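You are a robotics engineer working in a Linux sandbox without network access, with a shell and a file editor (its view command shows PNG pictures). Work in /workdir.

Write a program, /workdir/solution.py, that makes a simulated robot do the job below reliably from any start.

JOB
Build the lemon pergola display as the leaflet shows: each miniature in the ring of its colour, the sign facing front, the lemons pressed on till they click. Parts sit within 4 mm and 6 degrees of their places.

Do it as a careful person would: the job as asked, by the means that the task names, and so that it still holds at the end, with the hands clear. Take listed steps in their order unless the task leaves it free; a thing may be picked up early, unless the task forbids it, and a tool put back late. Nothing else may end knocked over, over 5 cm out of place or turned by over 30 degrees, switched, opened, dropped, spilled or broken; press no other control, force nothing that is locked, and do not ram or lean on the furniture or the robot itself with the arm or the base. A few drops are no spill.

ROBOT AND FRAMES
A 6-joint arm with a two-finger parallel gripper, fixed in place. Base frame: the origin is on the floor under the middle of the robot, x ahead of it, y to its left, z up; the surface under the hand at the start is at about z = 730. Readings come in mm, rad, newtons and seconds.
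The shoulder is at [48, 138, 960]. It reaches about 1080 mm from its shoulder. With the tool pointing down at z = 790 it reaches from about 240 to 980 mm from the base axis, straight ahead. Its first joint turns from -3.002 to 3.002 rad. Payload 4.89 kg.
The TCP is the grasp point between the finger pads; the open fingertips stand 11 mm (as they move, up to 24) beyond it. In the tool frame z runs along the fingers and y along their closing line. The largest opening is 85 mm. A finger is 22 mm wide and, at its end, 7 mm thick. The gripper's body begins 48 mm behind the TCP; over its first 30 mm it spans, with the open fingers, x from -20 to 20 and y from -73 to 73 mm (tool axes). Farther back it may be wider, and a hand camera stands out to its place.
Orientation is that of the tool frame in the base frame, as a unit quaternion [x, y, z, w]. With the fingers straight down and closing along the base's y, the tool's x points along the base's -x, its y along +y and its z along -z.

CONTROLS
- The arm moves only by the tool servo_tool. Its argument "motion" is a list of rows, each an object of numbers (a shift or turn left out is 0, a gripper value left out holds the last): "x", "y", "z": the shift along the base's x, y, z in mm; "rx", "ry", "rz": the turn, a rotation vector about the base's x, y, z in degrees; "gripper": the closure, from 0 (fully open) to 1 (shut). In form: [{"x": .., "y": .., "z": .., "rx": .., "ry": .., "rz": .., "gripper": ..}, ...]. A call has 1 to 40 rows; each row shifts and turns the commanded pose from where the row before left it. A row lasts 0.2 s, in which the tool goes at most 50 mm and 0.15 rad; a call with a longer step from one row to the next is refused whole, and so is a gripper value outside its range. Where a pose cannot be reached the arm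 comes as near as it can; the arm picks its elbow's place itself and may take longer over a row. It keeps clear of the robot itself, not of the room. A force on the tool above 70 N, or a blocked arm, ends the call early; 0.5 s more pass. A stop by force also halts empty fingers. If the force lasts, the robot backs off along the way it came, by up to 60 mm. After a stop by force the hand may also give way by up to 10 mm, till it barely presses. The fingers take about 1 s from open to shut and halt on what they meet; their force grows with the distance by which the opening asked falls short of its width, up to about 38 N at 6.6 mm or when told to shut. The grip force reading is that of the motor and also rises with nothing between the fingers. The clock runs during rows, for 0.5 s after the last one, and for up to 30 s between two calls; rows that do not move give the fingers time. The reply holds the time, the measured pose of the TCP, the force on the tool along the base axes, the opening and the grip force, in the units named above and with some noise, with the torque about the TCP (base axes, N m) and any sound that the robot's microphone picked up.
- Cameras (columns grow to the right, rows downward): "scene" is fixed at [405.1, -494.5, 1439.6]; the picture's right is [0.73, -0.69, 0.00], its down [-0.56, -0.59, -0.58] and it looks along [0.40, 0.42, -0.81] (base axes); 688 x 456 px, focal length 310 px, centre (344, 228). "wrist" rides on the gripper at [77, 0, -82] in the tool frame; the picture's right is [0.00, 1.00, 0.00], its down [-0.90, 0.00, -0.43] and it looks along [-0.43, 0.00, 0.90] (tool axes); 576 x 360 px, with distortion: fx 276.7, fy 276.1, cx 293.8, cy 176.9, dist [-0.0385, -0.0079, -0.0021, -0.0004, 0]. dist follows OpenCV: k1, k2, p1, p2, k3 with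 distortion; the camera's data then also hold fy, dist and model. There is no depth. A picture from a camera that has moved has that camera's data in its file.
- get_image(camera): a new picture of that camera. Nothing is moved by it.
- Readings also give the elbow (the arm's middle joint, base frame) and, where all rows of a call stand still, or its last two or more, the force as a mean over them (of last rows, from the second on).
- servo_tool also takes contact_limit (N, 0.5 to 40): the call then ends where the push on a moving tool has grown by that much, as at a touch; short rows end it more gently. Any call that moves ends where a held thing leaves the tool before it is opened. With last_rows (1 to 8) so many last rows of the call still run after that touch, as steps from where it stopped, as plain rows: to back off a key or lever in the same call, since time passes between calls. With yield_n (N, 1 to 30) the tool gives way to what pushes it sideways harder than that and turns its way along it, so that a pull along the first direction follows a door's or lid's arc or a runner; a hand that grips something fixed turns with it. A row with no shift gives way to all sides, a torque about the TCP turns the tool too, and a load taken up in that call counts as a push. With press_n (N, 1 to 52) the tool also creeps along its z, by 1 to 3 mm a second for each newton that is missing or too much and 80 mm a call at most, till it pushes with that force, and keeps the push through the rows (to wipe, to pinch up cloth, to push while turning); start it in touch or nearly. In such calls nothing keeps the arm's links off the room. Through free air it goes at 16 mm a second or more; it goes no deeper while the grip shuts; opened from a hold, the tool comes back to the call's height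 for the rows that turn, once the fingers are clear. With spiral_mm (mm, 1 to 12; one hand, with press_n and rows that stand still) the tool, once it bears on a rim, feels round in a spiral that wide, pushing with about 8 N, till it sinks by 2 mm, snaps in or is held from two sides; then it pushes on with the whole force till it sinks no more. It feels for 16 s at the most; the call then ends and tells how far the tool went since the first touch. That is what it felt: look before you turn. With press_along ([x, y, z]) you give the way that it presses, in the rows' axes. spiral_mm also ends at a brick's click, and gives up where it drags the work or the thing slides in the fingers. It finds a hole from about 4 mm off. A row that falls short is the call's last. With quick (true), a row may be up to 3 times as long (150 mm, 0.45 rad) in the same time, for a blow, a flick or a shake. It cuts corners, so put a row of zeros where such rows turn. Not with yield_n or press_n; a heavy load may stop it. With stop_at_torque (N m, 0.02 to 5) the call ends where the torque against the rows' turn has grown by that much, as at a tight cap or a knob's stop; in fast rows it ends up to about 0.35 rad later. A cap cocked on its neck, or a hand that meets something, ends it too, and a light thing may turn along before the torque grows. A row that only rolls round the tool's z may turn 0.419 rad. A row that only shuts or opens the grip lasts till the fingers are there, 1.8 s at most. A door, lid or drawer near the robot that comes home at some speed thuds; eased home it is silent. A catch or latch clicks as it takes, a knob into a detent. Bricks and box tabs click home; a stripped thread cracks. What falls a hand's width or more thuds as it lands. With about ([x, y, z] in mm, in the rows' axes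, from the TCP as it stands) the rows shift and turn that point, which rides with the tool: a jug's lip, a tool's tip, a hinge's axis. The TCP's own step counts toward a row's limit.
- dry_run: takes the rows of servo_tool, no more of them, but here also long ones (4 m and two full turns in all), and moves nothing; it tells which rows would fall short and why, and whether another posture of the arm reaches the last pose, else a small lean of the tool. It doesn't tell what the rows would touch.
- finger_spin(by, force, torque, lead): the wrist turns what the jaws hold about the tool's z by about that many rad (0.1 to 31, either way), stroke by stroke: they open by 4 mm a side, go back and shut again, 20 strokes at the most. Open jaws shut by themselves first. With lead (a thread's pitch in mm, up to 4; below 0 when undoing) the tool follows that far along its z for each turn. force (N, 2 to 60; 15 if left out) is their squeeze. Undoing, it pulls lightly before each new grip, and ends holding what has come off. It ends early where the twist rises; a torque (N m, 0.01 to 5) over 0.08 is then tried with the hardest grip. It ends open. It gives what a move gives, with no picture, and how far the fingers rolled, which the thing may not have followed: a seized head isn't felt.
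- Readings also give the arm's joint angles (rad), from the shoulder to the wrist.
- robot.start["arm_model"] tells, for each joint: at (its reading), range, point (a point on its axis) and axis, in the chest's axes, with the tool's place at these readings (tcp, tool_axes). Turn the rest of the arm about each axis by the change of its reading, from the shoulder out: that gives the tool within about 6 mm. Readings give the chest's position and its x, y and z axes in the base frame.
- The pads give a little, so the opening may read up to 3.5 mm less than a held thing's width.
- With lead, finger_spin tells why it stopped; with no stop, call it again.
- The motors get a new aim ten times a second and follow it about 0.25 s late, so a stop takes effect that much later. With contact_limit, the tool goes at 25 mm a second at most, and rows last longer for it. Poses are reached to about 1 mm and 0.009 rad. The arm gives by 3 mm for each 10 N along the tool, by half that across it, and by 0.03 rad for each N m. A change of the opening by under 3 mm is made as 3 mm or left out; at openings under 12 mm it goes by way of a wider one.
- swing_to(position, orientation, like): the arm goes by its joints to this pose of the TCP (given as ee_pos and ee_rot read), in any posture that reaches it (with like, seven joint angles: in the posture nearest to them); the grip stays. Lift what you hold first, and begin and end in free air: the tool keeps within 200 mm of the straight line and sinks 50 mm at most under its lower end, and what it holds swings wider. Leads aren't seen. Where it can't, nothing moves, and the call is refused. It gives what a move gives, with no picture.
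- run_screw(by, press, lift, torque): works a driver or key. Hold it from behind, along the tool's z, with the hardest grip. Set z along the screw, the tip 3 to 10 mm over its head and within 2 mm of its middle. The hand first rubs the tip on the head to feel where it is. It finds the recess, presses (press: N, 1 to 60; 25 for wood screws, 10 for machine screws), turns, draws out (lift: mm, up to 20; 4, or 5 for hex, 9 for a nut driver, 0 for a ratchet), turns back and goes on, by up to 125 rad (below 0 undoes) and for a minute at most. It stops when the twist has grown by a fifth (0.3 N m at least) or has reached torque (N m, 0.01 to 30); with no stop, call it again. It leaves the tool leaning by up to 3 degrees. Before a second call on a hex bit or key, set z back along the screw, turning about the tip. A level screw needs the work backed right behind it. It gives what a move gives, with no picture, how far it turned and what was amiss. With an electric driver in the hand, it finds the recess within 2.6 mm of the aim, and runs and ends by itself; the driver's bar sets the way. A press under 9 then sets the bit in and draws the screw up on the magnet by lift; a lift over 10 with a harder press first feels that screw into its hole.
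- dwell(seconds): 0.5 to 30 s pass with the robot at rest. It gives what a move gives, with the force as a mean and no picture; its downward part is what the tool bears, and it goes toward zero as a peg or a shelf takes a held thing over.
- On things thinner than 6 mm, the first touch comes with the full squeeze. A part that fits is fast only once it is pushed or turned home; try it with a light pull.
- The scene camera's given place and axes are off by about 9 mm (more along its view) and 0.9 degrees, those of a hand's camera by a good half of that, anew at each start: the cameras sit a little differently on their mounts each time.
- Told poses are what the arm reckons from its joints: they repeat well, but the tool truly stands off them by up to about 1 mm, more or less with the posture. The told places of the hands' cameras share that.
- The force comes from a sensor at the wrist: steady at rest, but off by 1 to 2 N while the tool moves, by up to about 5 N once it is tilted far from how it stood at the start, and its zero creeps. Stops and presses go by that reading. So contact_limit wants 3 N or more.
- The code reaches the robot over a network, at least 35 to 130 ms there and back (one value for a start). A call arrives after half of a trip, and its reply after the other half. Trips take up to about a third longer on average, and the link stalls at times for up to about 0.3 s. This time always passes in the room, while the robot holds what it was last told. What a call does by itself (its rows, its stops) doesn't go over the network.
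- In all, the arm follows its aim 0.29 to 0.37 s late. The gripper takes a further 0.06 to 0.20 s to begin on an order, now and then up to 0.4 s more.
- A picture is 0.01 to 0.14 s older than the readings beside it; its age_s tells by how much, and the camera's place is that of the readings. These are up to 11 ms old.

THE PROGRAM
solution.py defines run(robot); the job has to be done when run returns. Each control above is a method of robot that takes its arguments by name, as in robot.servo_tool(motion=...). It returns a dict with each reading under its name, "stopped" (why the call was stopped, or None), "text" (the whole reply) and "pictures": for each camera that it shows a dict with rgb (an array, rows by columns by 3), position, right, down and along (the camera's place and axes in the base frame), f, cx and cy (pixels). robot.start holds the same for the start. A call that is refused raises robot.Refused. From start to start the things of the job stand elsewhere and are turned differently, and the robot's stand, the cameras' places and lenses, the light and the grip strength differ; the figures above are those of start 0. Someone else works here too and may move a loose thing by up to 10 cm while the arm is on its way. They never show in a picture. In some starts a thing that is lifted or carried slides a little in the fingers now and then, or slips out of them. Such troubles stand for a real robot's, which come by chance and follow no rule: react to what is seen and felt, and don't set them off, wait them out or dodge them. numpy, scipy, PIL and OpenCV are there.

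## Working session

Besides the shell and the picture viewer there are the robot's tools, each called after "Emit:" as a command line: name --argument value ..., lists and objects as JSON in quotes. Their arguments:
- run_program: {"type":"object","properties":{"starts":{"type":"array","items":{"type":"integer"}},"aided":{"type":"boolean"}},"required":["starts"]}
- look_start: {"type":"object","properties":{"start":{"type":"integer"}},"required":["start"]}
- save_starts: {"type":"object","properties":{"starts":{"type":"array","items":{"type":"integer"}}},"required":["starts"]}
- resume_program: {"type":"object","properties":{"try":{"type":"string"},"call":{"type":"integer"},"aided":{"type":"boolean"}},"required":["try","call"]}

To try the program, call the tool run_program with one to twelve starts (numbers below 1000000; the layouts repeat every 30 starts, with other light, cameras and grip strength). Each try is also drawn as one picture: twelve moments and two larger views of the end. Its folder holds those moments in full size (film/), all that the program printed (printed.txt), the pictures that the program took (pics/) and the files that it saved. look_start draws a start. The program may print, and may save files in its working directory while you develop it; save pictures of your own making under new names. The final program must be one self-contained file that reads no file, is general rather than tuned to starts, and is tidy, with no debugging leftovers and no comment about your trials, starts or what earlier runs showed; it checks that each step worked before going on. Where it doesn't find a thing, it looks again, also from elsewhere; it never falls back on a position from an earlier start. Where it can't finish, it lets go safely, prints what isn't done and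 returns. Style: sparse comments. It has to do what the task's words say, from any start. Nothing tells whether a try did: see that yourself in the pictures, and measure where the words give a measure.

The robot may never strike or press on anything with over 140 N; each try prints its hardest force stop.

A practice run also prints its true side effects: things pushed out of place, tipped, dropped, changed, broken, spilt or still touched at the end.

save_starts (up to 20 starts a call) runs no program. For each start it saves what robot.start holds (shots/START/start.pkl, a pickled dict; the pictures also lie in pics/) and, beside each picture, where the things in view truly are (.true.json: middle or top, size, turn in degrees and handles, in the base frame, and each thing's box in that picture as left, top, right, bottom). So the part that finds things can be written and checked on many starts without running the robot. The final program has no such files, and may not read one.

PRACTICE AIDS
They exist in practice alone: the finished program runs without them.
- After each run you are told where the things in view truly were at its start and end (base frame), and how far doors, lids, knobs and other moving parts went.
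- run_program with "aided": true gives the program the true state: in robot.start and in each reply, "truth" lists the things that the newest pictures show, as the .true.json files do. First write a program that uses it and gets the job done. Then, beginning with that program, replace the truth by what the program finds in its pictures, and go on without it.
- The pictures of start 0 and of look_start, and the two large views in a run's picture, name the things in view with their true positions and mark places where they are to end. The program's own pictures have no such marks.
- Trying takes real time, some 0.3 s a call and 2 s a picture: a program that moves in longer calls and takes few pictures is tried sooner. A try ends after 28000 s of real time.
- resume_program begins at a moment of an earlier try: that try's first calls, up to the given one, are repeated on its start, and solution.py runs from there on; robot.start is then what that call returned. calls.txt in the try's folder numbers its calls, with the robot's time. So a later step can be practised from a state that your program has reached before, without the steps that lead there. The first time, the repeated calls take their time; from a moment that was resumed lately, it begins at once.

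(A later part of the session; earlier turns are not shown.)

```bash
cd /workdir && wc -l src/*.py && cat src/h_build.py
```

```text
   157 src/a_base.py
   198 src/b_shapes.py
   255 src/c_view.py
   298 src/d_find.py
   169 src/e_arm.py
   135 src/f_plan.py
   232 src/g_bench.py
   531 src/h_build.py
    73 src/z_dev.py
  2048 total
# ---------------------------------------------------------------- handling

BACK, LIFT = 65.0, 40.0
# Where to feel for a part's place, along the finger pads and across them.
JOGS = [(0, 0), (0, 0), (2.3, 0), (-2.3, 0), (0, 1.2), (0, -1.2), (4.6, 0), (-4.6, 0)]


def between_pads(shape, T):
    """A part's pose in the tool frame, once the closing pads have centred it and turned it flat against them."""
    if shape is LEMON:
        R = np.eye(4)
    elif isinstance(shape, Turned):
        R = swing(T[:3, 2], T[:3, 2] * [1, 0, 1])
    else:
        face = T[:3, 1 + np.abs(T[1, 1:3]).argmax()]
        R = swing(face, Y * np.sign(face[1]))
    T = shift(z=15) @ R @ shift(z=-15) @ T
    return shift(y=-apply(T, shape.middle)[1]) @ T


def starts_for(thing, askew):
    """The poses, with their costs, that a part may be taken for: closing fingers turn a bar that they meet askew."""
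    if isinstance(thing.shape, Turned):
        return [(0, T) for T in variants(thing.shape, thing.pose)]
    return [(abs(a) / 5, rolled(thing.shape, thing.pose, a)) for a in range(-askew, askew + 1, 7)]


class Handler(Bench):
    """Takes parts up and puts them down."""

    def inspect(self, thing):
        """Looks at a loose part from two sides and updates it and its neighbours; gives the views."""
        views = [self.look_at(thing)]
        views.append(self.look_at(thing, views))
        z, blockers = self.fixtures[0].pose[2, 3], self.standing(thing)
        place = shift(*thing.middle[:2], z) @ turn(Z, heading(thing.pose[:, 2 if thing.shape is LEMON else 0]))
        under = boxes_of([*self.fixtures[2:], self.plinth])
        rivals = [Thing(thing.shape, T) for T in ways_to_rest(thing.shape, place, under)]
        seen, merit = identify([thing] + rivals, views, blockers, 7.0, True)
        note('inspect', thing, seen.middle, seen.middle - thing.middle, 'tilt', angle(seen.pose[:3, 2], Z), 'merit', merit, things=[seen], views=views)  # DEV
        if merit < thing.shape.likely:
            self.misses.append(copy.copy(thing))
            raise Trouble(f"the {thing} is not where it was")
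        thing.pose = seen.pose
        for other in self.neighbours(thing, 50):
            blockers = self.standing(other)
            seen = refit(other, views, blockers, 3.0, 0.5)
            if merit_of(seen, views, blockers) > max(other.shape.likely, merit_of(other, views, blockers) + 0.05):
                other.pose = seen.pose
        return views

    def neighbours(self, thing, reach):
        gaps = [(gap(t.boxes, apply(thing.pose, thing.shape.skin), reach), t) for t in self.loose if t is not thing]
        return [t for room, t in sorted(gaps, key=lambda g: g[0]) if room < reach]

    def lying_on(self, thing):
        """The loose parts that a thing would take along when it is lifted."""
        above = np.vstack([apply(shift(z=z) @ thing.pose, thing.shape.skin) for z in (8, 16, 24)])
        return [t for t in self.neighbours(thing, 20) if gap(t.boxes, above) < -2 and t.middle[2] > thing.middle[2]]

    def best_pose(self, choices, opening, boxes, rise, bound):
        """Of choices (cost, tool pose), the cheapest at which the hand can come, grip and leave."""
        options, now = [], self.arm.kin.solve(self.arm.aim)
        for cost, T in choices:
            cost += (angle(T[:3, 2], -Z) / 30) ** 2
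            q = self.arm.kin.solve(T) if cost < bound else None
            if q is not None:
                wrist = 0.1 * abs(q[5]) + (0 if now is None else 0.05 * abs(q[5] - now[5]))
                options.append((cost + wrist + 3 * (abs(q[5]) > 2.85), T))
        best = (bound, None)
        for cost, T in sorted(options, key=lambda o: o[0]):
            if cost >= best[0]:
                break
            ways = (shift(z=rise) @ T, T @ shift(z=-BACK), shift(z=6) @ T, T @ shift(z=-25), shift(z=rise / 2) @ T)
            reached = all(self.arm.kin.solve(P) is not None for P in ways[:2])
            room = np.inf if reached and self.clearance(T, opening, boxes) > 0.7 else 0
            for P in ways:
                if room > 1:
                    room = min(room, self.clearance(P, opening, boxes))
            if room > 1 and cost + max(0, 16 / room - 2) < best[0]:
                best = cost + max(0, 16 / room - 2), T
        return best

    def effort(self, thing, boxes, bound=30.0, holds=None, askew=35):
        """The cost of the easiest way to take a part from among the boxes."""
        starts = starts_for(thing, askew)
        for hold in holds_for(thing.shape, quarter_of(thing)) if holds is None else holds:
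            if hold.cost < bound:
                tools = [(cost + hold.cost, T @ hold.tool) for cost, T in starts]
                bound = self.best_pose(tools, hold.opening, boxes, LIFT, bound)[0]
        return bound

    def plan(self, thing, goals, rise, askew=14, bound=30.0, later=()):
        """The best way to take a part to one of the goals: (cost, hold, pose to pick, pose to place), or None.

        The hand has to keep clear of the boxes in later, too, at the goal.
        """
        boxes, starts, best = self.obstacles(thing), starts_for(thing, askew), None
        for hold in holds_for(thing.shape, quarter_of(thing)):
            if hold.cost >= bound:
                break
            first, pick = self.best_pose([(cost + 1.5 * self.failed[hold], T @ hold.tool) for cost, T in starts],
                                         hold.opening, boxes, LIFT, bound - hold.cost)
            if pick is not None:
                second, place = self.best_pose([(0, T @ hold.tool) for T in goals], hold.opening, boxes + list(later),
                                               rise, bound - hold.cost - first)
                if place is not None:
                    bound = hold.cost + first + second
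                    best = bound, hold, pick, place
        return best

    def pick(self, thing, hold, T, views):
        """Grips a part with the tool at T and lifts it."""
        arm, self.hold = self.arm, hold
        arm.grip(hold.opening)
        self.travel(T @ shift(z=-BACK))
        arm.resync()
        view, blockers = self.look(), self.standing(thing)
        seen = refit(thing, views + [view], blockers, doubt=0.3)
        merit = merit_of(seen, [view], blockers)
        note('hover', seen.middle - thing.middle, 'merit', merit, things=[seen], views=[view])  # DEV
        if merit < 0.6 * thing.shape.likely:
            raise Trouble(f"the {thing} is not where it was")
        T, thing.pose = shift(*seen.middle - thing.middle) @ T, seen.pose
        near = T @ shift(z=8 - BACK)
        arm.send(arm.path(arm.aim, near, 8) + arm.path(near, T, 5), contact_limit=6)
        if apply(inv(T), arm.pose[:3, 3])[2] < -3.5:
            arm.go(T @ shift(z=-BACK), 10)
            raise Trouble(f"the fingers met something on their way to the {thing}")
        arm.grip(0)
        note('shut', arm.opening, arm.reply["force"], (arm.pose - T)[:3, 3])  # DEV
        if not 0.6 * hold.width < arm.opening < hold.width + 7.5:
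            arm.grip(max(hold.opening, arm.opening + 8))
            arm.go(T @ shift(z=-BACK), 10)
            raise Trouble(f"the fingers did not close on the {thing}")
        self.loose.remove(thing)
        self.held = Thing(thing.shape, between_pads(thing.shape, inv(arm.pose) @ thing.pose), thing.colour)
        self.origin = self.in_hand().pose
        if not arm.go(shift(z=LIFT) @ arm.aim, 5, contact_limit=30):
            raise Trouble(f"the {thing} did not come away")

    def in_hand(self):
        """The held part, in the base frame."""
        return Thing(self.held.shape, self.arm.pose @ self.held.pose, self.held.colour)

    def holding(self):
        return self.held is not None and self.arm.opening > 0.55 * self.hold.width

    def sight(self, T):
        """Finds how the part sits in the fingers, from pictures at T and beside it; gives them."""
        boxes, views = self.obstacles(), []
        asides = [shift(x, y, 8) @ T for x, y in product((-9, 9), repeat=2)]
        for pose in (max(asides, key=lambda P: self.clearance(P, self.arm.opening, boxes, self.load())), T):
            self.travel(pose)
            if not self.holding():
                raise Trouble(f"the {self.held} has slipped out")
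            views.append(self.look())
        view = copy.copy(views[1])
        view.twin = views[0]
        part, pads = self.in_hand(), self.arm.pose @ shift(z=15)
        pads = placed(swing(pads[:3, 2], np.cross(pads[:3, 1], np.cross(pads[:3, 1], Z))) @ pads, pads[:3, 3])
        # One picture tells little about depth, so it must speak clearly for a slide that is not straight down.
        fits = []
        for doubt, level, down, swivel in ((0, 0.15, 0.02, 0.001), (0.05, 0.1, 3, 0.06), (0.17, 3, 3, 0.06)):
            T, merit = fit(part.shape, part.pose, [view], (level, 0.25, down, 0.004, swivel, 0.004), 10 * (down > 1),
                           self.standing(), pads)
            fits.append((merit - doubt, T))
            note('in hand', doubt, (inv(pads) @ T @ inv(part.pose) @ pads)[:3, 3], np.degrees(rotvec(inv(pads) @ T @ inv(part.pose) @ pads)), 'merit', merit, things=[Thing(part.shape, T), part], views=views)  # DEV
        self.held.pose = inv(self.arm.pose) @ max(fits, key=lambda f: f[0])[1]
        return views

    def release(self):
        """Opens the fingers and draws them back; gives the part as it was let go."""
        self.arm.ease()
        part = self.in_hand()
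        self.arm.grip(max(self.hold.opening, self.arm.opening + 7))
        self.held = None
        self.arm.go(self.arm.aim @ shift(z=-BACK), 10)
        return part

    def set_down(self, goal):
        """Puts the held part down at a pose, as a loose part."""
        self.sight(shift(z=LIFT) @ goal @ inv(self.held.pose))
        T = goal @ inv(self.held.pose)
        self.travel(shift(z=25) @ T)
        self.arm.creep(shift(z=25) @ T, self.held.pose[:3, 3])
        self.arm.push(4, 27.5)
        note('set down', self.arm.pose[2, 3] - T[2, 3])  # DEV
        self.loose.append(settled(self.release()))

    def free_places(self, thing, R):
        """Poses with the turn R, at any heading, on bare stretches of the table and the trays; handiest first."""
        shape, places = thing.shape, []
        points = apply(R, skin([(np.eye(4), shape.size / 2)], 20))
        topples = isinstance(shape, Turned) or on_end(Thing(shape, R))
        for ground in (self.fixtures[0], *self.fixtures[2:]):
            B, half = ground.boxes[0]
            others = [b for b in self.obstacles(thing) if b[0][2, 3] + b[1][2] > B[2, 3] + half[2] + 2]
            far = [min(half[0], 380 - half[0]), half[1]]
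            edge = max(45, 0.6 * np.ptp(points[:, 2])) if topples and ground.shape is TABLE else 12
            for x, y, yaw in product(*[np.arange(-h, f, 35) for h, f in zip(half, far)], range(0, 180, 30)):
                T = shift(x, y, half[2] - points[:, 2].min()) @ turn(Z, yaw)
                flat = apply(T, points)[:, :2]
                reach = norm((B @ T)[:2, 3] - self.arm.kin.base[:2])
                if 420 < reach < 880 and (flat > edge - half[:2]).all() and (flat < np.subtract(far, edge)).all():
                    room = gap(others, apply(B @ T, points), 60)
                    if room > 12 and norm((B @ T)[:2, 3] - thing.middle[:2]) > 40:
                        apart = min(norm((B @ T - self.plinth.pose)[:2, 3]), 350)
                        places.append((abs(reach - 640) / 10 - room - apart / 5, B @ T))
        return [T @ turn(Z, yaw) @ R @ shift(*-shape.middle)
                for _, T in sorted(places, key=lambda p: p[0]) for yaw in (0, 180)]


# ---------------------------------------------------------------- building

class Builder(Handler):
    """Puts the parts in their places, in the order of the leaflet."""

    trouble = "a part would not stay in its place"

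    def track(self, views):
        """Follows the plinth, and the parts on it, in views that show it."""
        blockers = self.standing(self.plinth) + (self.in_hand().boxes if self.held else [])
        T, merit = fit(PLINTH, self.plinth.pose, views, (3, 3, 1, 0, 0, 0.02), 5, blockers)
        count = support(PLINTH, T, views, blockers)[1]
        note('  track', (T - self.plinth.pose)[:3, 3], heading(T[:, 0]) - heading(self.plinth.pose[:, 0]), (merit, count), things=[Thing(PLINTH, T)], views=views)  # DEV
        if count > 60:
            if merit < 0.45:
                raise Trouble("the plinth is not where it was")
            self.shift_display(T)

    def target(self, site):
        """The tool pose that puts the held part in its place."""
        goal = nearest_variant(site.shape, site.pose(self.plinth.pose), self.in_hand().pose)
        return goal @ inv(self.held.pose)

    def insert(self, site, attempt):
        """Lets the held part down into its place; tells whether it went in. Later attempts feel about for it."""
        arm, shape = self.arm, site.shape
        self.travel(shift(z=site.sink + 12) @ self.target(site))
        self.track([self.look()])
        T, foot, clicks = self.target(site), self.held.pose[:3, 3].copy(), arm.clicks
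        along = unit(np.cross(T[:3, 1], Z))
        T = shift(*JOGS[attempt] @ np.array([along, np.cross(Z, along)])) @ T
        arm.creep(shift(z=site.sink + 3) @ T, foot)

        def high():
            return (apply(arm.pose, foot) - apply(T, foot))[2]

        def entered():
            return high() < site.sink - 2

        def seated():
            return arm.clicks > clicks if shape is LEMON else high() < (1.8 if shape is BOTTLE else 3.2)

        arm.push(5, site.sink + 10)
        note('lowered', 'high', high(), (apply(arm.pose, foot) - apply(T, foot))[:2], arm.reply["force"], arm.reply["wrist_torque"])  # DEV
        if not seated() and shape is not RAFTER and (entered() or shape in (BOTTLE, POST)):
            arm.push(11, high() + 10)
            note('pushed', 'high', high(), (apply(arm.pose, foot) - apply(T, foot))[:2], arm.reply["force"], arm.reply["wrist_torque"])  # DEV
        if not seated() and entered() and (isinstance(shape, Turned) or (attempt >= 2 and shape is not RAFTER)):
            arm.push(26 if shape in (BOTTLE, POST) else 18, high() + 15)
            note('pushed hard', 'high', high(), (apply(arm.pose, foot) - apply(T, foot))[:2], arm.reply["force"], arm.reply["wrist_torque"])  # DEV
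        if shape is LEMON and not seated() and high() < 6:
            # It may be let go for a harder press only if it really is on the pin.
            part = refit(self.in_hand(), [self.look()], self.standing(), 6.0, 0.5)
            return norm(part.pose[:3, 3] - apply(T, foot) - 2 * Z) < 4.5
        return seated() or (shape is BOTTLE and high() < 5)

    def put(self, site, place):
        """Carries the held part over its place and works it in."""
        top = max(apply(t.pose, t.shape.skin)[:, 2].max() for t in self.built())
        above = self.raised(place, place[2, 3] + top + 20 - apply(place, self.load())[:, 2].min())
        for attempt in range(len(JOGS)):
            self.track(self.sight(above)[1:])
            if self.insert(site, attempt):
                return
            self.arm.go(shift(z=site.sink + 14) @ self.arm.aim, 4)
        raise Trouble(f"the {self.held} does not go in")

    def press_home(self, site):
        """Presses on top of a part with the shut fingers, a lemon until it clicks."""
        arm, part = self.arm, site.part
        tall = part.shape.skin[:, 2].max()
        top = apply(part.pose, (0, 0, tall))
        tools = [(0, shift(*top) @ downward(yaw, pitch) @ shift(z=-fingertip(0)))
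                 for yaw in range(0, 360, 15) for pitch in (0, 10)]
        T = self.best_pose(tools, 0, self.obstacles(part), 20, 30)[1]
        if T is None:
            return
        self.travel(T @ shift(z=-BACK))
        arm.grip(0)
        arm.creep(shift(z=8) @ T, fingertip(0) * Z)
        arm.push(4, 30)
        seated, clicks = apply(site.pose(self.plinth.pose), (0, 0, tall))[2], arm.clicks
        note('touch', apply(arm.pose, fingertip(0) * Z)[2] - seated, arm.reply["force"])  # DEV
        for force in (20, 35, 50) if part.shape is LEMON else (20, 35):
            arm.send([arm.aim] * 6, press_n=force, press_along=[0, 0, -1])
            high = apply(arm.pose, fingertip(0) * Z)[2] - seated
            note('press', force, 'high', high, arm.reply["force"], arm.clicks - clicks)  # DEV
            if arm.clicks > clicks or (part.shape is not LEMON and high < 1):
                break
        arm.resync()
        arm.go(shift(z=BACK) @ arm.aim, 10)
        arm.resync()
        site.clicked = part.shape is LEMON and arm.clicks > clicks

    def bears(self, site):
        return any(site in other.on for other in self.sites if other.part)

    def judge(self, site, views, slack):
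        """What the views tell of a placed part: it is "good", "high", "astray" or "gone"; None where they are unclear."""
        part, shape = site.part, site.shape
        nominal, blockers = self.plinth.pose @ site.plan, self.standing(part)
        guesses = [(0, part.pose), (0.03, site.pose(self.plinth.pose))]
        if not self.bears(site):
            guesses.append((0.06, shift(z=site.sink / 2) @ guesses[1][1]))
        fits = [(doubt, refit(Thing(shape, T, part.colour), views, blockers, 3.0)) for doubt, T in guesses]
        seen = max(fits, key=lambda f: merit_of(f[1], views, blockers) - f[0])[1]
        merit = merit_of(seen, views, blockers)
        T = nearest_variant(shape, seen.pose, nominal)
        off = seen.middle - apply(nominal, shape.middle)
        askew = np.degrees(norm(rotvec(T @ inv(nearest_variant(shape, nominal, T)))))
        note('measure', part, inv(self.plinth.pose)[:3, :3] @ off, askew, 'merit', merit, things=[seen], views=views)  # DEV
        if merit < shape.likely:
            shown = np.mean([view.sees(apply(part.pose, shape.core), blockers) for view in views])
            faint = support(shape, seen.pose, views, blockers)[0] < 0.45
            return "gone" if merit < 0.2 and faint and shown > 0.4 else None
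        part.pose = T
        in_line = norm(off[:2]) < (5 if site.on else 3) and askew < 4.8
        if site.clicked or (in_line and abs(off[2]) < slack):
            return "good"
        return "high" if shape is LEMON or (in_line and off[2] > 0 and shape is not RAFTER) else "astray"

    def confirm(self, site, slack=2.0):
        """Checks that the part sits in its place, and presses it home where it stands high."""
        views, verdict = [self.look()], None
        for presses in range(3):
            views.append(self.look_at(site.part, views))
            self.track(views[-2:])
            verdict = self.judge(site, views[-2:], slack if presses == 0 else 3.2)
            if site.shape is LEMON and not site.clicked and verdict != "gone":
                verdict = "high"
            if verdict == "high" and presses < 2:
                self.press_home(site)
                views = [self.look()]
            elif verdict:
                break
        site.doubtful = verdict != "good"
        if verdict and site.doubtful and not self.bears(site) and (site.shape is not LEMON or verdict == "gone"):
            self.loose.append(site.part)
            site.part, site.clicked = None, False
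        if verdict == "gone":
            raise Trouble(f"the {site} has fallen")

    def review(self):
        """Looks at the whole display from three sides, and near by at each part that does not seem right."""
        views = []
        for _ in range(3):
            views.append(self.look_at(Thing(DISPLAY, self.plinth.pose), views, 270))
        self.track(views)
        for site in self.sites:
            if site.doubtful or (not self.bears(site) and self.judge(site, views, 3.2) not in ("good", None)):
                self.confirm(site, 3.2)

    def direct(self, thing, site):
        """The plan that takes a part straight to its place, or None."""
        if (thing.shape, thing.colour, quarter_of(thing)) == (site.shape, site.colour, 0) and not self.lying_on(thing):
            return self.plan(thing, variants(site.shape, site.pose(self.plinth.pose)), site.sink + 15, bound=16)
        return None

    def choose(self, site):
        """The loose part to take next: one that lies in the site's way, or else the handiest one for it."""
        def cost(thing):
            return -1 if on_end(thing) else (self.direct(thing, site) or [99])[0]

        room = np.vstack([apply(shift(z=z) @ site.pose(self.plinth.pose), site.shape.skin) for z in (0, 15, 30)])
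        things = ([t for t in self.loose if gap(t.boxes, room) < 1]
                  or [t for t in self.loose if (t.shape, t.colour) == (site.shape, site.colour)])
        if not things:
            raise Trouble(f"no {Thing(site.shape, None, site.colour)} is to be seen")
        return min(things, key=cost)

    def stopovers(self, thing, site):
        """Sets of poses in which to leave a part, first those from which it can go straight to the site."""
        shape, quarter = thing.shape, quarter_of(thing)
        turns = [turn(Y, tilt) for tilt in {BOTTLE: (0, 90), LEMON: (0, 84), POST: (90,)}.get(shape, ())]
        turns = turns or [turn(X, 90 * quarter)]
        if (shape, thing.colour) == (site.shape, site.colour):
            boxes, goals = self.obstacles(thing), variants(shape, site.pose(self.plinth.pose))
            holds = [hold for hold in holds_for(shape) if self.best_pose(
                [(hold.cost, T @ hold.tool) for T in goals], hold.opening, boxes, site.sink + 15, 8)[0] < 8]
            # A bar that lies on the wrong face is stood on its end, where it can be taken from another side.
            for R in [turn(Y, 90)] if quarter else turns:
                handy = (T for T in self.free_places(thing, R)[:360]
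                         if all(self.effort(Thing(shape, shift(x) @ T), boxes, 9, holds, 0) < 9 for x in (20, 0)))
                yield chain.from_iterable(variants(shape, T) for T in handy) if quarter else handy
        for R in turns:
            yield self.free_places(thing, R)

    def to_come(self, thing):
        """The boxes of the parts that are yet to be placed, up to the last one of a thing's kind."""
        last = max(k for k, site in enumerate(self.sites) if site.shape is thing.shape)
        return boxes_of(Thing(site.shape, self.plinth.pose @ site.plan) for site in self.sites[:last + 1] if not site.part)

    def staging(self, thing, site):
        """The plan that takes a part to a stopover, or None."""
        if self.effort(thing, self.obstacles(thing)) >= 30:
            return None
        plans = (self.plan(thing, list(islice(goals, 96)), LIFT, 35, later=self.to_come(thing))
                 for goals in self.stopovers(thing, site))
        return next(filter(None, plans), None)

    def hemmed_in(self, site):
        """A loose part that can be moved now, but would be hard to take once more of the display stands."""
        boxes = self.obstacles(*self.loose)
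        for thing in self.loose:
            later = self.effort(thing, boxes + self.to_come(thing))
            if later > 15 or (later > 8 and self.effort(thing, boxes) < later - 5):
                note('hemmed in', thing, thing.middle, later)  # DEV
                if not self.lying_on(thing) and self.staging(thing, site):
                    return thing
        return None

    def rearrange(self, thing, site, views):
        """Moves a part that can't go straight to its place, or else one that is in its way."""
        for other in self.lying_on(thing) or [thing] + self.neighbours(thing, 40)[:3]:
            if other is not thing or self.view is not views[-1]:
                views = self.inspect(other)
            plan = self.staging(other, site)
            if plan:
                _, hold, pick, place = plan
                note('stage', other, plan[0], 'tilts', angle(pick[:3, 2], -Z), angle(place[:3, 2], -Z), 'open', hold.opening, hold.tool[:3, 3], 'to', place[:3, 3])  # DEV
                self.pick(other, hold, pick, views)
                return self.set_down(place @ inv(hold.tool))
        raise Trouble(f"the {thing} can't be taken")

    def gauge(self, site):
        """Measures anew what a site rests on, since that has some play."""
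        spot = Thing(site.shape, site.pose(self.plinth.pose))
        views = [self.look_at(spot)]
        views.append(self.look_at(spot, views))
        self.track(views)
        for support in site.on:
            self.judge(support, views, 3.2)

    def advance(self, site):
        """Fills a site, or prepares for that."""
        thing = self.hemmed_in(site)
        if thing:
            return self.rearrange(thing, site, self.inspect(thing))
        if site.shape is LEMON:
            self.gauge(site)
        thing = self.choose(site)
        views = self.inspect(thing)
        plan = self.direct(thing, site)
        if plan is None:
            return self.rearrange(thing, site, views)
        _, hold, pick, place = plan
        note('plan', plan[0], 'tilts', angle(pick[:3, 2], -Z), angle(place[:3, 2], -Z), 'open', hold.opening, hold.tool[:3, 3])  # DEV
        self.pick(thing, hold, pick, views)
        clicks = self.arm.clicks
        self.put(site, place)
        site.part, site.clicked = self.release(), site.shape is LEMON and self.arm.clicks > clicks
        self.confirm(site)

    def let_go(self):
        """Puts a part that is still in the fingers back where it came from, or else on a bare spot."""
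        if self.holding():
            for goal in [self.origin] + self.free_places(self.in_hand(), placed(self.origin, 0))[:12]:
                with suppress(Trouble):
                    return self.set_down(goal)
            if self.holding():
                self.arm.push(4, 400)
                self.loose.append(self.release())
        self.held = None

    def build(self):
        """Works until all sites are filled and looked over, or one step has failed too often."""
        tries, lost = Counter(), False
        while True:
            site = next((site for site in self.sites if not site.part), None)
            tries[site] += 1
            if tries[site] > (12 if site else 3):
                return
            try:
                if lost:
                    self.let_go()
                    self.survey()
                    lost = False
                checkpoint(self)  # DEV
                self.hold = None
                if site:
                    self.advance(site)
                else:
                    self.review()
                    if not self.wanted():
                        return
            except Trouble as trouble:
                note('TROUBLE', trouble); self.troubles += 1  # DEV
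                if self.troubles > MAX_TROUBLES: return  # DEV
                self.trouble, lost = trouble, True
                self.failed[self.hold] += 1

    def stand_back(self):
        with suppress(Trouble):
            self.let_go()
            self.travel(placed(downward(), apply(self.fixtures[0].pose, (20, 60, 330))), 85)


def run(robot):
    builder = Builder(robot)
    builder.troubles = 0  # DEV
    try:
        builder.settle_in()
    except Trouble as trouble:
        print(f"Nothing is built: {trouble}.")
        return
    builder.build()
    builder.stand_back()
    for site in builder.sites:
        if site.part and site.doubtful:
            print(f"Not sure: the {site} may not sit right.")
    missing = Counter(str(Thing(shape, None, colour)) for shape, colour in builder.wanted())
    if missing:
        print(f"Not placed: {', '.join(f'{count} x {name}' for name, count in missing.items())}; {builder.trouble}.")
    else:
        print("All parts are placed.")


MAX_TROUBLES = 7  # DEV
```

```bash
cd /workdir && cat src/g_bench.py src/f_plan.py
```

```text
# ---------------------------------------------------------------- moving and looking

# Spots to look at from high above, counted from the plinth, and how far to lean.
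SWEEP = [(-40, -200, 12), (-40, -370, 12), (150, -380, 28), (150, -200, 28), (170, 30, 32), (140, 230, 28),
         (140, 420, 28), (-60, 420, 12), (-60, 230, 12)]


class Bench:
    """What is known of the bench, and the ways to move and look about on it."""

    def __init__(self, robot):
        self.arm = Arm(robot)
        self.fixtures, self.loose, self.sites, self.misses = (), [], [], []
        self.plinth = self.held = self.hold = self.origin = self.view = None
        self.sweeps, self.failed = 0, Counter()

    def built(self):
        return [self.plinth] + [site.part for site in self.sites if site.part]

    def standing(self, *without):
        """The boxes of all things on the table."""
        return boxes_of(t for t in [*self.fixtures[1:], *self.built(), *self.loose] if t not in without)

    def obstacles(self, *without):
        table, leaflet = self.fixtures[:2]
        return self.standing(*without) + table.boxes + moved(table.pose, ROOM) + [(B, h + 8) for B, h in leaflet.boxes]

    def clearance(self, T, opening, boxes, load=None):
        """The room around the arm, the hand and its load at a pose; below zero where it can't be taken."""
        q = self.arm.kin.solve(T)
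        if q is None:
            return -99.0
        centres, radii = self.arm.kin.spheres(q)
        body = apply(T, hand_skin(85)[2][0][::7])
        room = min((distances(boxes, centres) - radii).min() - 10,
                   (norm(body[:, None] - centres[:9], axis=2) - radii[:9]).min() + 10)
        for points, margin in hand_skin(round(opening)) + ([] if load is None else [(load, 0)]):
            if room > 0:
                room = min(room, gap(boxes, apply(T, points)) - margin)
        return room

    def load(self):
        return self.held and apply(self.held.pose, self.held.shape.skin[::3])

    def raised(self, T, z):
        """The pose lifted to z, and drawn in towards the shoulder as far as the reach needs."""
        T = placed(T, np.r_[T[:2, 3], max(z, T[2, 3])])
        inward = unit((self.arm.kin.base - T[:3, 3]) * [1, 1, 0])
        poses = (shift(*inward * d) @ T for d in range(0, 330, 15))
        return next((P for P in poses if self.arm.kin.solve(shift(*-8 * inward) @ P) is not None), T)

    def routes(self, start, goal):
        """Ways to try, as lists of stops: straight, over the top, and with a swing aside at either end."""
        top, base = max(start[2, 3], goal[2, 3]), self.arm.kin.base
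        if norm((goal - start)[:2, 3]) > 200:
            tallest = max([apply(t.pose, t.shape.skin)[:, 2].max() for t in self.loose], default=0)
            hang = 25 if self.held is None else start[2, 3] - apply(start, self.load())[:, 2].min()
            top = max(top, tallest + hang + 20)
        if top < min(start[2, 3], goal[2, 3]) + 60 or norm((goal - start)[:2, 3]) <= 200:
            yield [goal]
        for pans in ((0, 0), (0, 12), (12, 0), (12, 12), (-12, 0), (0, -12)):
            out, back = (self.raised(shift(*base) @ turn(Z, pan) @ shift(*-base) @ T, T[2, 3] + 30) if pan else T
                         for pan, T in zip(pans, (start, goal)))
            for z in top + np.array([0, 40, 90, 150, 220]):
                a, b = self.raised(out, z), self.raised(back, z)
                yield [out, a, b, back, goal]
                inner = self.raised(placed(downward(), self.plinth.pose[:3, 3] * [0.6, 1, 1]), z)
                yield [out, a, inner, b, back, goal]

    def travel(self, goal, opening=None):
        """Takes the hand to a pose by a way that is clear of everything known."""
        start, boxes, load = self.arm.aim, self.obstacles(), self.load()
        width = max(self.arm.opening, opening or 0)
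        ends = [(T, self.clearance(T, width, boxes, load)) for T in (start, goal)]
        legs = {}

        def spare(poses):
            """How much of the room that it should have a way keeps."""
            joints = [self.arm.kin.solve(T) for T in poses]
            if any(q is None for q in joints[1:]):
                return 0
            if np.abs(np.diff([q for q in joints if q is not None], axis=0)).max(initial=0) > 0.7:
                return 0
            least = 1
            for T in poses[1:]:
                need = min([22] + [min(room - 2, 5) + 0.12 * (norm((T - E)[:2, 3]) + 80 * norm(rotvec(T @ inv(E))))
                                   for E, room in ends])
                least = min(least, 1 - (need - self.clearance(T, width, boxes, load)) / max(need, 1))
                if least < 0.3:
                    break
            return least

        def leg(a, b):
            key = a.tobytes() + b.tobytes()
            if key not in legs:
                poses = self.arm.path(a, b, 30 if self.held else 40)
                legs[key] = spare([a] + poses), poses + [b] * 2
            return legs[key]

        for care in (1, 0.6, 0.3):
            for stops in self.routes(start, goal):
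                pairs = [(a, b) for a, b in zip([start] + stops, stops) if not np.allclose(a, b, atol=1e-3)]
                if all(leg(a, b)[0] >= care for a, b in pairs):
                    if care < 1: note('tight way', care)  # DEV
                    if not self.arm.send([T for a, b in pairs for T in leg(a, b)[1]][:-2], opening):
                        raise Trouble(f"the arm was stopped on its way ({self.arm.reply['stopped']})")
                    return
        raise Trouble("there is no clear way for the arm")

    def look(self):
        self.view = self.arm.look()
        return self.view

    def look_at(self, thing, earlier=(), distance=190):
        """Takes a near picture of a thing, from another side than the earlier views."""
        shape, target = thing.shape, thing.middle
        points = apply(thing.pose, shape.skin[::len(shape.skin) // 25 + 1])
        corners = apply(thing.pose, shape.middle + skin([(np.eye(4), shape.size / 2 + 6)], 999))
        now, boxes, blockers = self.arm.kin.solve(self.arm.aim), self.obstacles(), self.standing(thing)
        side = unit(np.cross(Z, thing.pose[:3, 0]))
        camera, options = inv(self.view.tool) @ self.view.pose, []
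        for yaw, pitch, aside, far in product(range(0, 360, 30), (-15, 5, 25, 45), (0, -0.5, 0.5), (1, 1.3, 1.7)):
            R = downward(yaw, pitch)
            sight = (R @ camera)[:3, :3] @ unit(np.array([aside, -0.12, 1]))
            T = placed(R, target - far * distance * sight - apply(R, camera[:3, 3]))
            q = self.arm.kin.solve(T)
            if q is not None:
                apart = min([angle(sight, target - view.eye) for view in earlier], default=90)
                edge_on = 6 * max(0, 0.5 - abs(sight @ side)) if isinstance(shape, Block) else 0
                options.append((0.25 * np.abs(q - now).max() if now is not None else 0, max(0, 45 - apart) / 12,
                                1.5 * far, abs(angle(sight, -Z) - 33) / 25, 0.3 * abs(aside), edge_on, T))
        best = (np.inf, None)
        for *costs, T in sorted(options, key=lambda o: sum(o[:-1])):
            if sum(costs) >= best[0]:
                break
            view = self.view.moved_to(T)
            cost = sum(costs) + 4 * (1 - view.sees(points, blockers).mean()) + 3 * (1 - view.sees(corners).mean())
            if cost < best[0] and self.clearance(T, 85, boxes) > 25:
                best = cost, T
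        if best[1] is None:
            raise Trouble(f"the {thing} can't be looked at")
        self.travel(best[1], 85)
        return self.look()

    def aim_at(self, target, height, lean, yaw=0):
        """A pose that looks at the target from a height, leaning more where the reach is short."""
        for more in range(0, 41, 4):
            way = yaw if more == 0 else heading(target - self.arm.kin.base) * min(1, more / 12)
            T = camera_pose(target, height / np.cos(np.radians(lean + more)), way, lean + more)
            if self.arm.kin.solve(shift(x=10) @ T) is not None:
                return T
        return None

    def fly(self, T):
        if self.fixtures:
            self.travel(T, 85)
        elif not self.arm.go(T, opening=85):
            raise Trouble("the arm was stopped on its way")

    def sweep(self, centre, offsets):
        """Pictures of the whole bench, from high above it."""
        views = []
        for dx, dy, lean in offsets:
            T = self.aim_at(centre + [dx, dy, 0], 335, lean)
            if T is not None and (not self.fixtures or self.clearance(T, 85, self.obstacles()) > 20):
                self.fly(T)
                views.append(self.look())
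        return views

    def settle_in(self):
        """Finds the plinth, calibrates the camera on it, and looks over the bench."""
        ahead = np.array([690.0, -60.0, TABLE_Z])
        for dx, dy in ((0, 0), (-60, -150), (-60, 150), (100, 0)):
            self.fly(self.aim_at(ahead + [dx, dy, 0], 420, 20))
            views = [self.look()]
            T, merit = find_plinth(views[0], TABLE_Z + PLINTH_HEIGHT)
            if merit > 0.55:
                break
        else:
            raise Trouble("the plinth is not to be seen")
        for distance, yaw, lean in ((230, 0, 8), (260, 0, 45), (220, -75, 20), (220, 75, 20)):
            P = camera_pose(T[:3, 3], distance, yaw, lean)
            if self.arm.kin.solve(P) is not None:
                self.fly(P)
                views.append(self.look())
        self.arm.mount, T = calibrate(views, T, self.arm.mount)
        self.arm.white = np.median([sample(v.rgb, v.project(apply(T, [line((-80, 50, 0), (80, 50, 0))[0]])))[0]
                                    for v in views[1:]], (0, 1))
        self.fly(placed(downward(), np.r_[T[:2, 3] - [80, 0], T[2, 3] + 240]))
        views += self.sweep(T[:3, 3] - PLINTH_HEIGHT * Z, SWEEP)
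        shown = [v for v in views if support(PLINTH, T, [v])[1] > 100]
        self.arm.mount, T = calibrate(shown, T, self.arm.mount)
        for view in views:
            view.adjust(self.arm.mount, self.arm.white)
        self.plinth = Thing(PLINTH, T)
        self.sites = sites_in_order(ring_colours(views[1:5], T))
        self.fixtures = find_fixtures(views, T[:3, 3], T[2, 3] - PLINTH_HEIGHT)
        self.loose = find_parts(self.wanted(), views, self.fixtures, self.built())
        note('settled', self.arm.mount[:3, 3], T[:3, 3], heading(T[:, 0]), len(self.loose), [s.colour for s in self.sites[:5]])  # DEV

    def wanted(self):
        return [(site.shape, site.colour) for site in self.sites if not site.part]

    def survey(self):
        """Looks over the whole bench again, since things are not where they were."""
        table, old = self.fixtures[0].pose, self.plinth.pose
        self.sweeps += 1
        jog = np.array([(0, 0, 0), (30, 45, 8), (-30, -25, -5)][self.sweeps % 3])
        views = self.sweep(apply(table, (190, 0, 0)), np.array([(0, 0, 8), (0, -90, 16)] + SWEEP + [(0, 90, 16)]) + jog)
        self.shift_display(find_plinth_again(views, old, moved(inv(old), boxes_of(self.built()[1:]))))
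        with suppress(Trouble):
            self.fixtures = find_fixtures(views, self.plinth.pose[:3, 3], table[2, 3])
        self.loose = find_parts(self.wanted(), views, self.fixtures, self.built(), self.loose, self.misses)
        note('surveyed', len(self.loose), len(self.wanted()), (self.plinth.pose - old)[:3, 3], things=self.loose, views=views)  # DEV

    def shift_display(self, plinth):
        change = plinth @ inv(self.plinth.pose)
        for thing in self.built():
            thing.pose = change @ thing.pose


def ring_colours(views, plinth):
    """The colour of each ring on the plinth."""
    misses = []
    for x, y in RINGS:
        points = apply(plinth, circle(x, y, 0, 19, 24)[0])
        pixels = np.vstack([sample(v.log, v.project(points)[None])[0][v.sees(points)] for v in views])
        hue = cv2.cvtColor(np.exp(np.median(pixels, 0))[None, None], cv2.COLOR_RGB2HSV)[0, 0, 0]
        misses.append([abs((hue - TINTS[colour][0] + 180) % 360 - 180) for colour in COLOURS])
    return [COLOURS[k] for k in linear_sum_assignment(np.square(misses))[1]]


# ---------------------------------------------------------------- holds and places

class Hold:
    """A way to hold a part: the fingertips reach depth past the point, the pads are width apart."""

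    def __init__(self, cost, point, R, depth, width, spare):
        self.cost, self.width, self.opening = cost, width, round(width + spare)
        self.tool = placed(R, np.add(point, (depth - fingertip(width)) * R[:3, 2]))


@lru_cache(maxsize=None)
def holds_for(shape, quarter=0):
    """The holds for a part, best first; a bar may lie some quarter turns from upright."""
    holds = []
    for (spare, extra), pitch in product(((14, 0), (7, 3)), range(-135, 136, 15)):
        cost, R, slant = extra + abs(pitch) / 15, downward(0, pitch), np.radians(abs(pitch))
        if shape is BOTTLE:
            if abs(pitch) <= 60:
                holds.append(Hold(cost, (0, 0, 95), R, 14 - abs(pitch) / 8, 17.7, spare))
            if abs(pitch) >= 30:
                holds.append(Hold(cost - 0.5, (0, 0, 48), R, 7, 30, spare))
        elif shape is POST:
            if abs(pitch) <= 60:
                holds.append(Hold(cost, (0, 0, 138), R, 17, 13.5, spare))
            if abs(pitch) >= 30:
                holds.append(Hold(cost, (0, 0, 100), R, (4.8 - 11 * abs(np.cos(slant))) / np.sin(slant), 13.5, spare))
        elif shape is LEMON:
            holds.append(Hold(extra + abs(pitch) / 60 + 0.7 * (pitch < 0), (0, 0, 20), R, 7, 29.8, spare))
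        elif abs(pitch) <= 45:
            lying = shift(*shape.middle) @ turn(X, -90 * quarter)
            width, height = shape.size[1:][::(-1) ** quarter]
            ends = [x for x in (70, -70, 110, -110) if abs(x) < shape.size[0] / 2 - 12]
            for x, side, shallow in product([0, 12, -12, 25, -25, 45, -45] + ends, (0, 180), (0, 3.5)):
                low = max(2.2 - height / 2, height / 2 - 13.4) + shallow
                point = (x * np.cos(np.radians(side)), 0, low + 11 * np.sin(slant))
                best = -12 if shape is RAFTER else 0
                if low < height / 2 - 3:
                    holds.append(Hold(cost + abs(x - best) / 20 + shallow / 2, apply(lying, point),
                                      lying @ turn(Z, side) @ R, 0, width, spare))
    if shape is LEMON:
        # Skewed holds serve only to fetch a lemon out of a corner.
        for skew, pitch in product(range(0, 360, 15), range(-30, 31, 15)):
            R = downward(0, 90) @ turn(Z, skew) @ turn(Y, pitch)
            cost = 16 + abs(pitch) / 15 + 2 * abs(np.sin(np.radians(2 * skew)))
            holds.append(Hold(cost, shape.middle, R, 4.5, np.ptp(shape.skin @ R[:3, 1]), 9))
    holds = [hold for hold in holds if gap(shape.boxes, apply(hold.tool, hand_skin(85)[2][0])) > 5]
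    return sorted(holds, key=lambda hold: hold.cost)


def on_end(thing):
    return isinstance(thing.shape, Block) and abs(thing.pose[2, 0]) > 0.9


def quarter_of(thing):
    """How many quarter turns about its length a flat-faced part lies from upright."""
    if isinstance(thing.shape, Turned) or on_end(thing):
        return 0
    return round(heading(thing.pose[2, 2:0:-1]) / 90) % 4


def rolled(shape, T, degrees):
    return T @ shift(*shape.middle) @ turn(X, degrees) @ shift(*-shape.middle)


def settled(thing):
    """The thing once it has tipped onto its nearest face."""
    shape, T = thing.shape, thing.pose
    if isinstance(shape, Block) and not on_end(thing):
        flat = rolled(shape, T, 90 * quarter_of(thing) - heading(T[2, 2:0:-1]))
        T = shift(z=apply(T, shape.skin)[:, 2].min() - apply(flat, shape.skin)[:, 2].min()) @ flat
    return Thing(shape, T, thing.colour)


def variants(shape, T):
    """The poses in which a part looks the same as at T."""
    if isinstance(shape, Turned):
        level = heading(T[2, :2]) if abs(T[2, 2]) < 0.9 else 0
        return [T @ turn(Z, level + a) for a in range(0, 360, 15)]
    return [T] if shape is SIGN else [T, T @ turn(Z, 180)]


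def nearest_variant(shape, T, like):
    if isinstance(shape, Turned):
        return placed(swing(like[:3, 2], T[:3, 2]) @ like, T[:3, 3])
    return min(variants(shape, T), key=lambda V: norm(rotvec(V @ inv(like))))


def spanning(a, b, drop):
    """The level pose midway between two points, its x running from one to the other."""
    return shift(*(a + b) / 2 - drop * Z) @ turn(Z, heading(b - a))


class Site:
    """A place in the display: its part, its pose on the plinth, how far the part sinks in, and what it rests on."""

    def __init__(self, shape, x, y, z, sink, colour=None, on=(), yaw=0):
        self.shape, self.colour, self.sink, self.on = shape, colour, sink, on
        self.plan, self.part = shift(x, y, z) @ turn(Z, yaw), None
        self.clicked = self.doubtful = False

    def pose(self, plinth):
        """Where the part belongs, given how the parts under it really stand."""
        T = plinth @ self.plan
        points = []
        for site in self.on:
            nominal, actual = plinth @ site.plan, site.part.pose
            if site.shape is POST:
                points.append(apply(actual, (0, 0, 180)))
            else:
                points.append(apply(nearest_variant(BEAM, actual, nominal), (self.plan[0, 3], 0, 0)))
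        if not points:
            return T
        if len(points) == 2:
            T = spanning(*points, 0)
        return placed(T, np.r_[np.mean(points, 0)[:2], (plinth @ self.plan)[2, 3]])

    def __str__(self):
        x, y = self.plan[:2, 3]
        return f"{Thing(self.shape, self.plan, self.colour)} at ({x:.0f}, {y:.0f}) on the plinth"


POST_SINK, SIGN_SINK, LEMON_SINK = 22.0, 10.0, 12.7


def sites_in_order(colours):
    """The places of all parts, in the order of the leaflet."""
    shoulder = 157.2 - POST_SINK
    bottles = [Site(BOTTLE, x, y, -8, 8, colour) for (x, y), colour in zip(RINGS, colours)]
    posts = [Site(POST, x, y, -POST_SINK, POST_SINK) for x, y in HOLES]
    beams = [Site(BEAM, 0, HOLES[k][1], shoulder + 7.8, 30, on=posts[k:k + 2]) for k in (0, 2)]
    rafters = [Site(RAFTER, x, 0, shoulder + 11.9, 12, on=beams, yaw=90) for x in NOTCHES]
    lemons = [Site(LEMON, x, y, 186 - POST_SINK - LEMON_SINK, LEMON_SINK, on=[beams[y > 0]]) for x, y in HOLES]
    return bottles + [Site(SIGN, 0, SLOT_Y, -SIGN_SINK, SIGN_SINK)] + posts + beams + rafters + lemons
```

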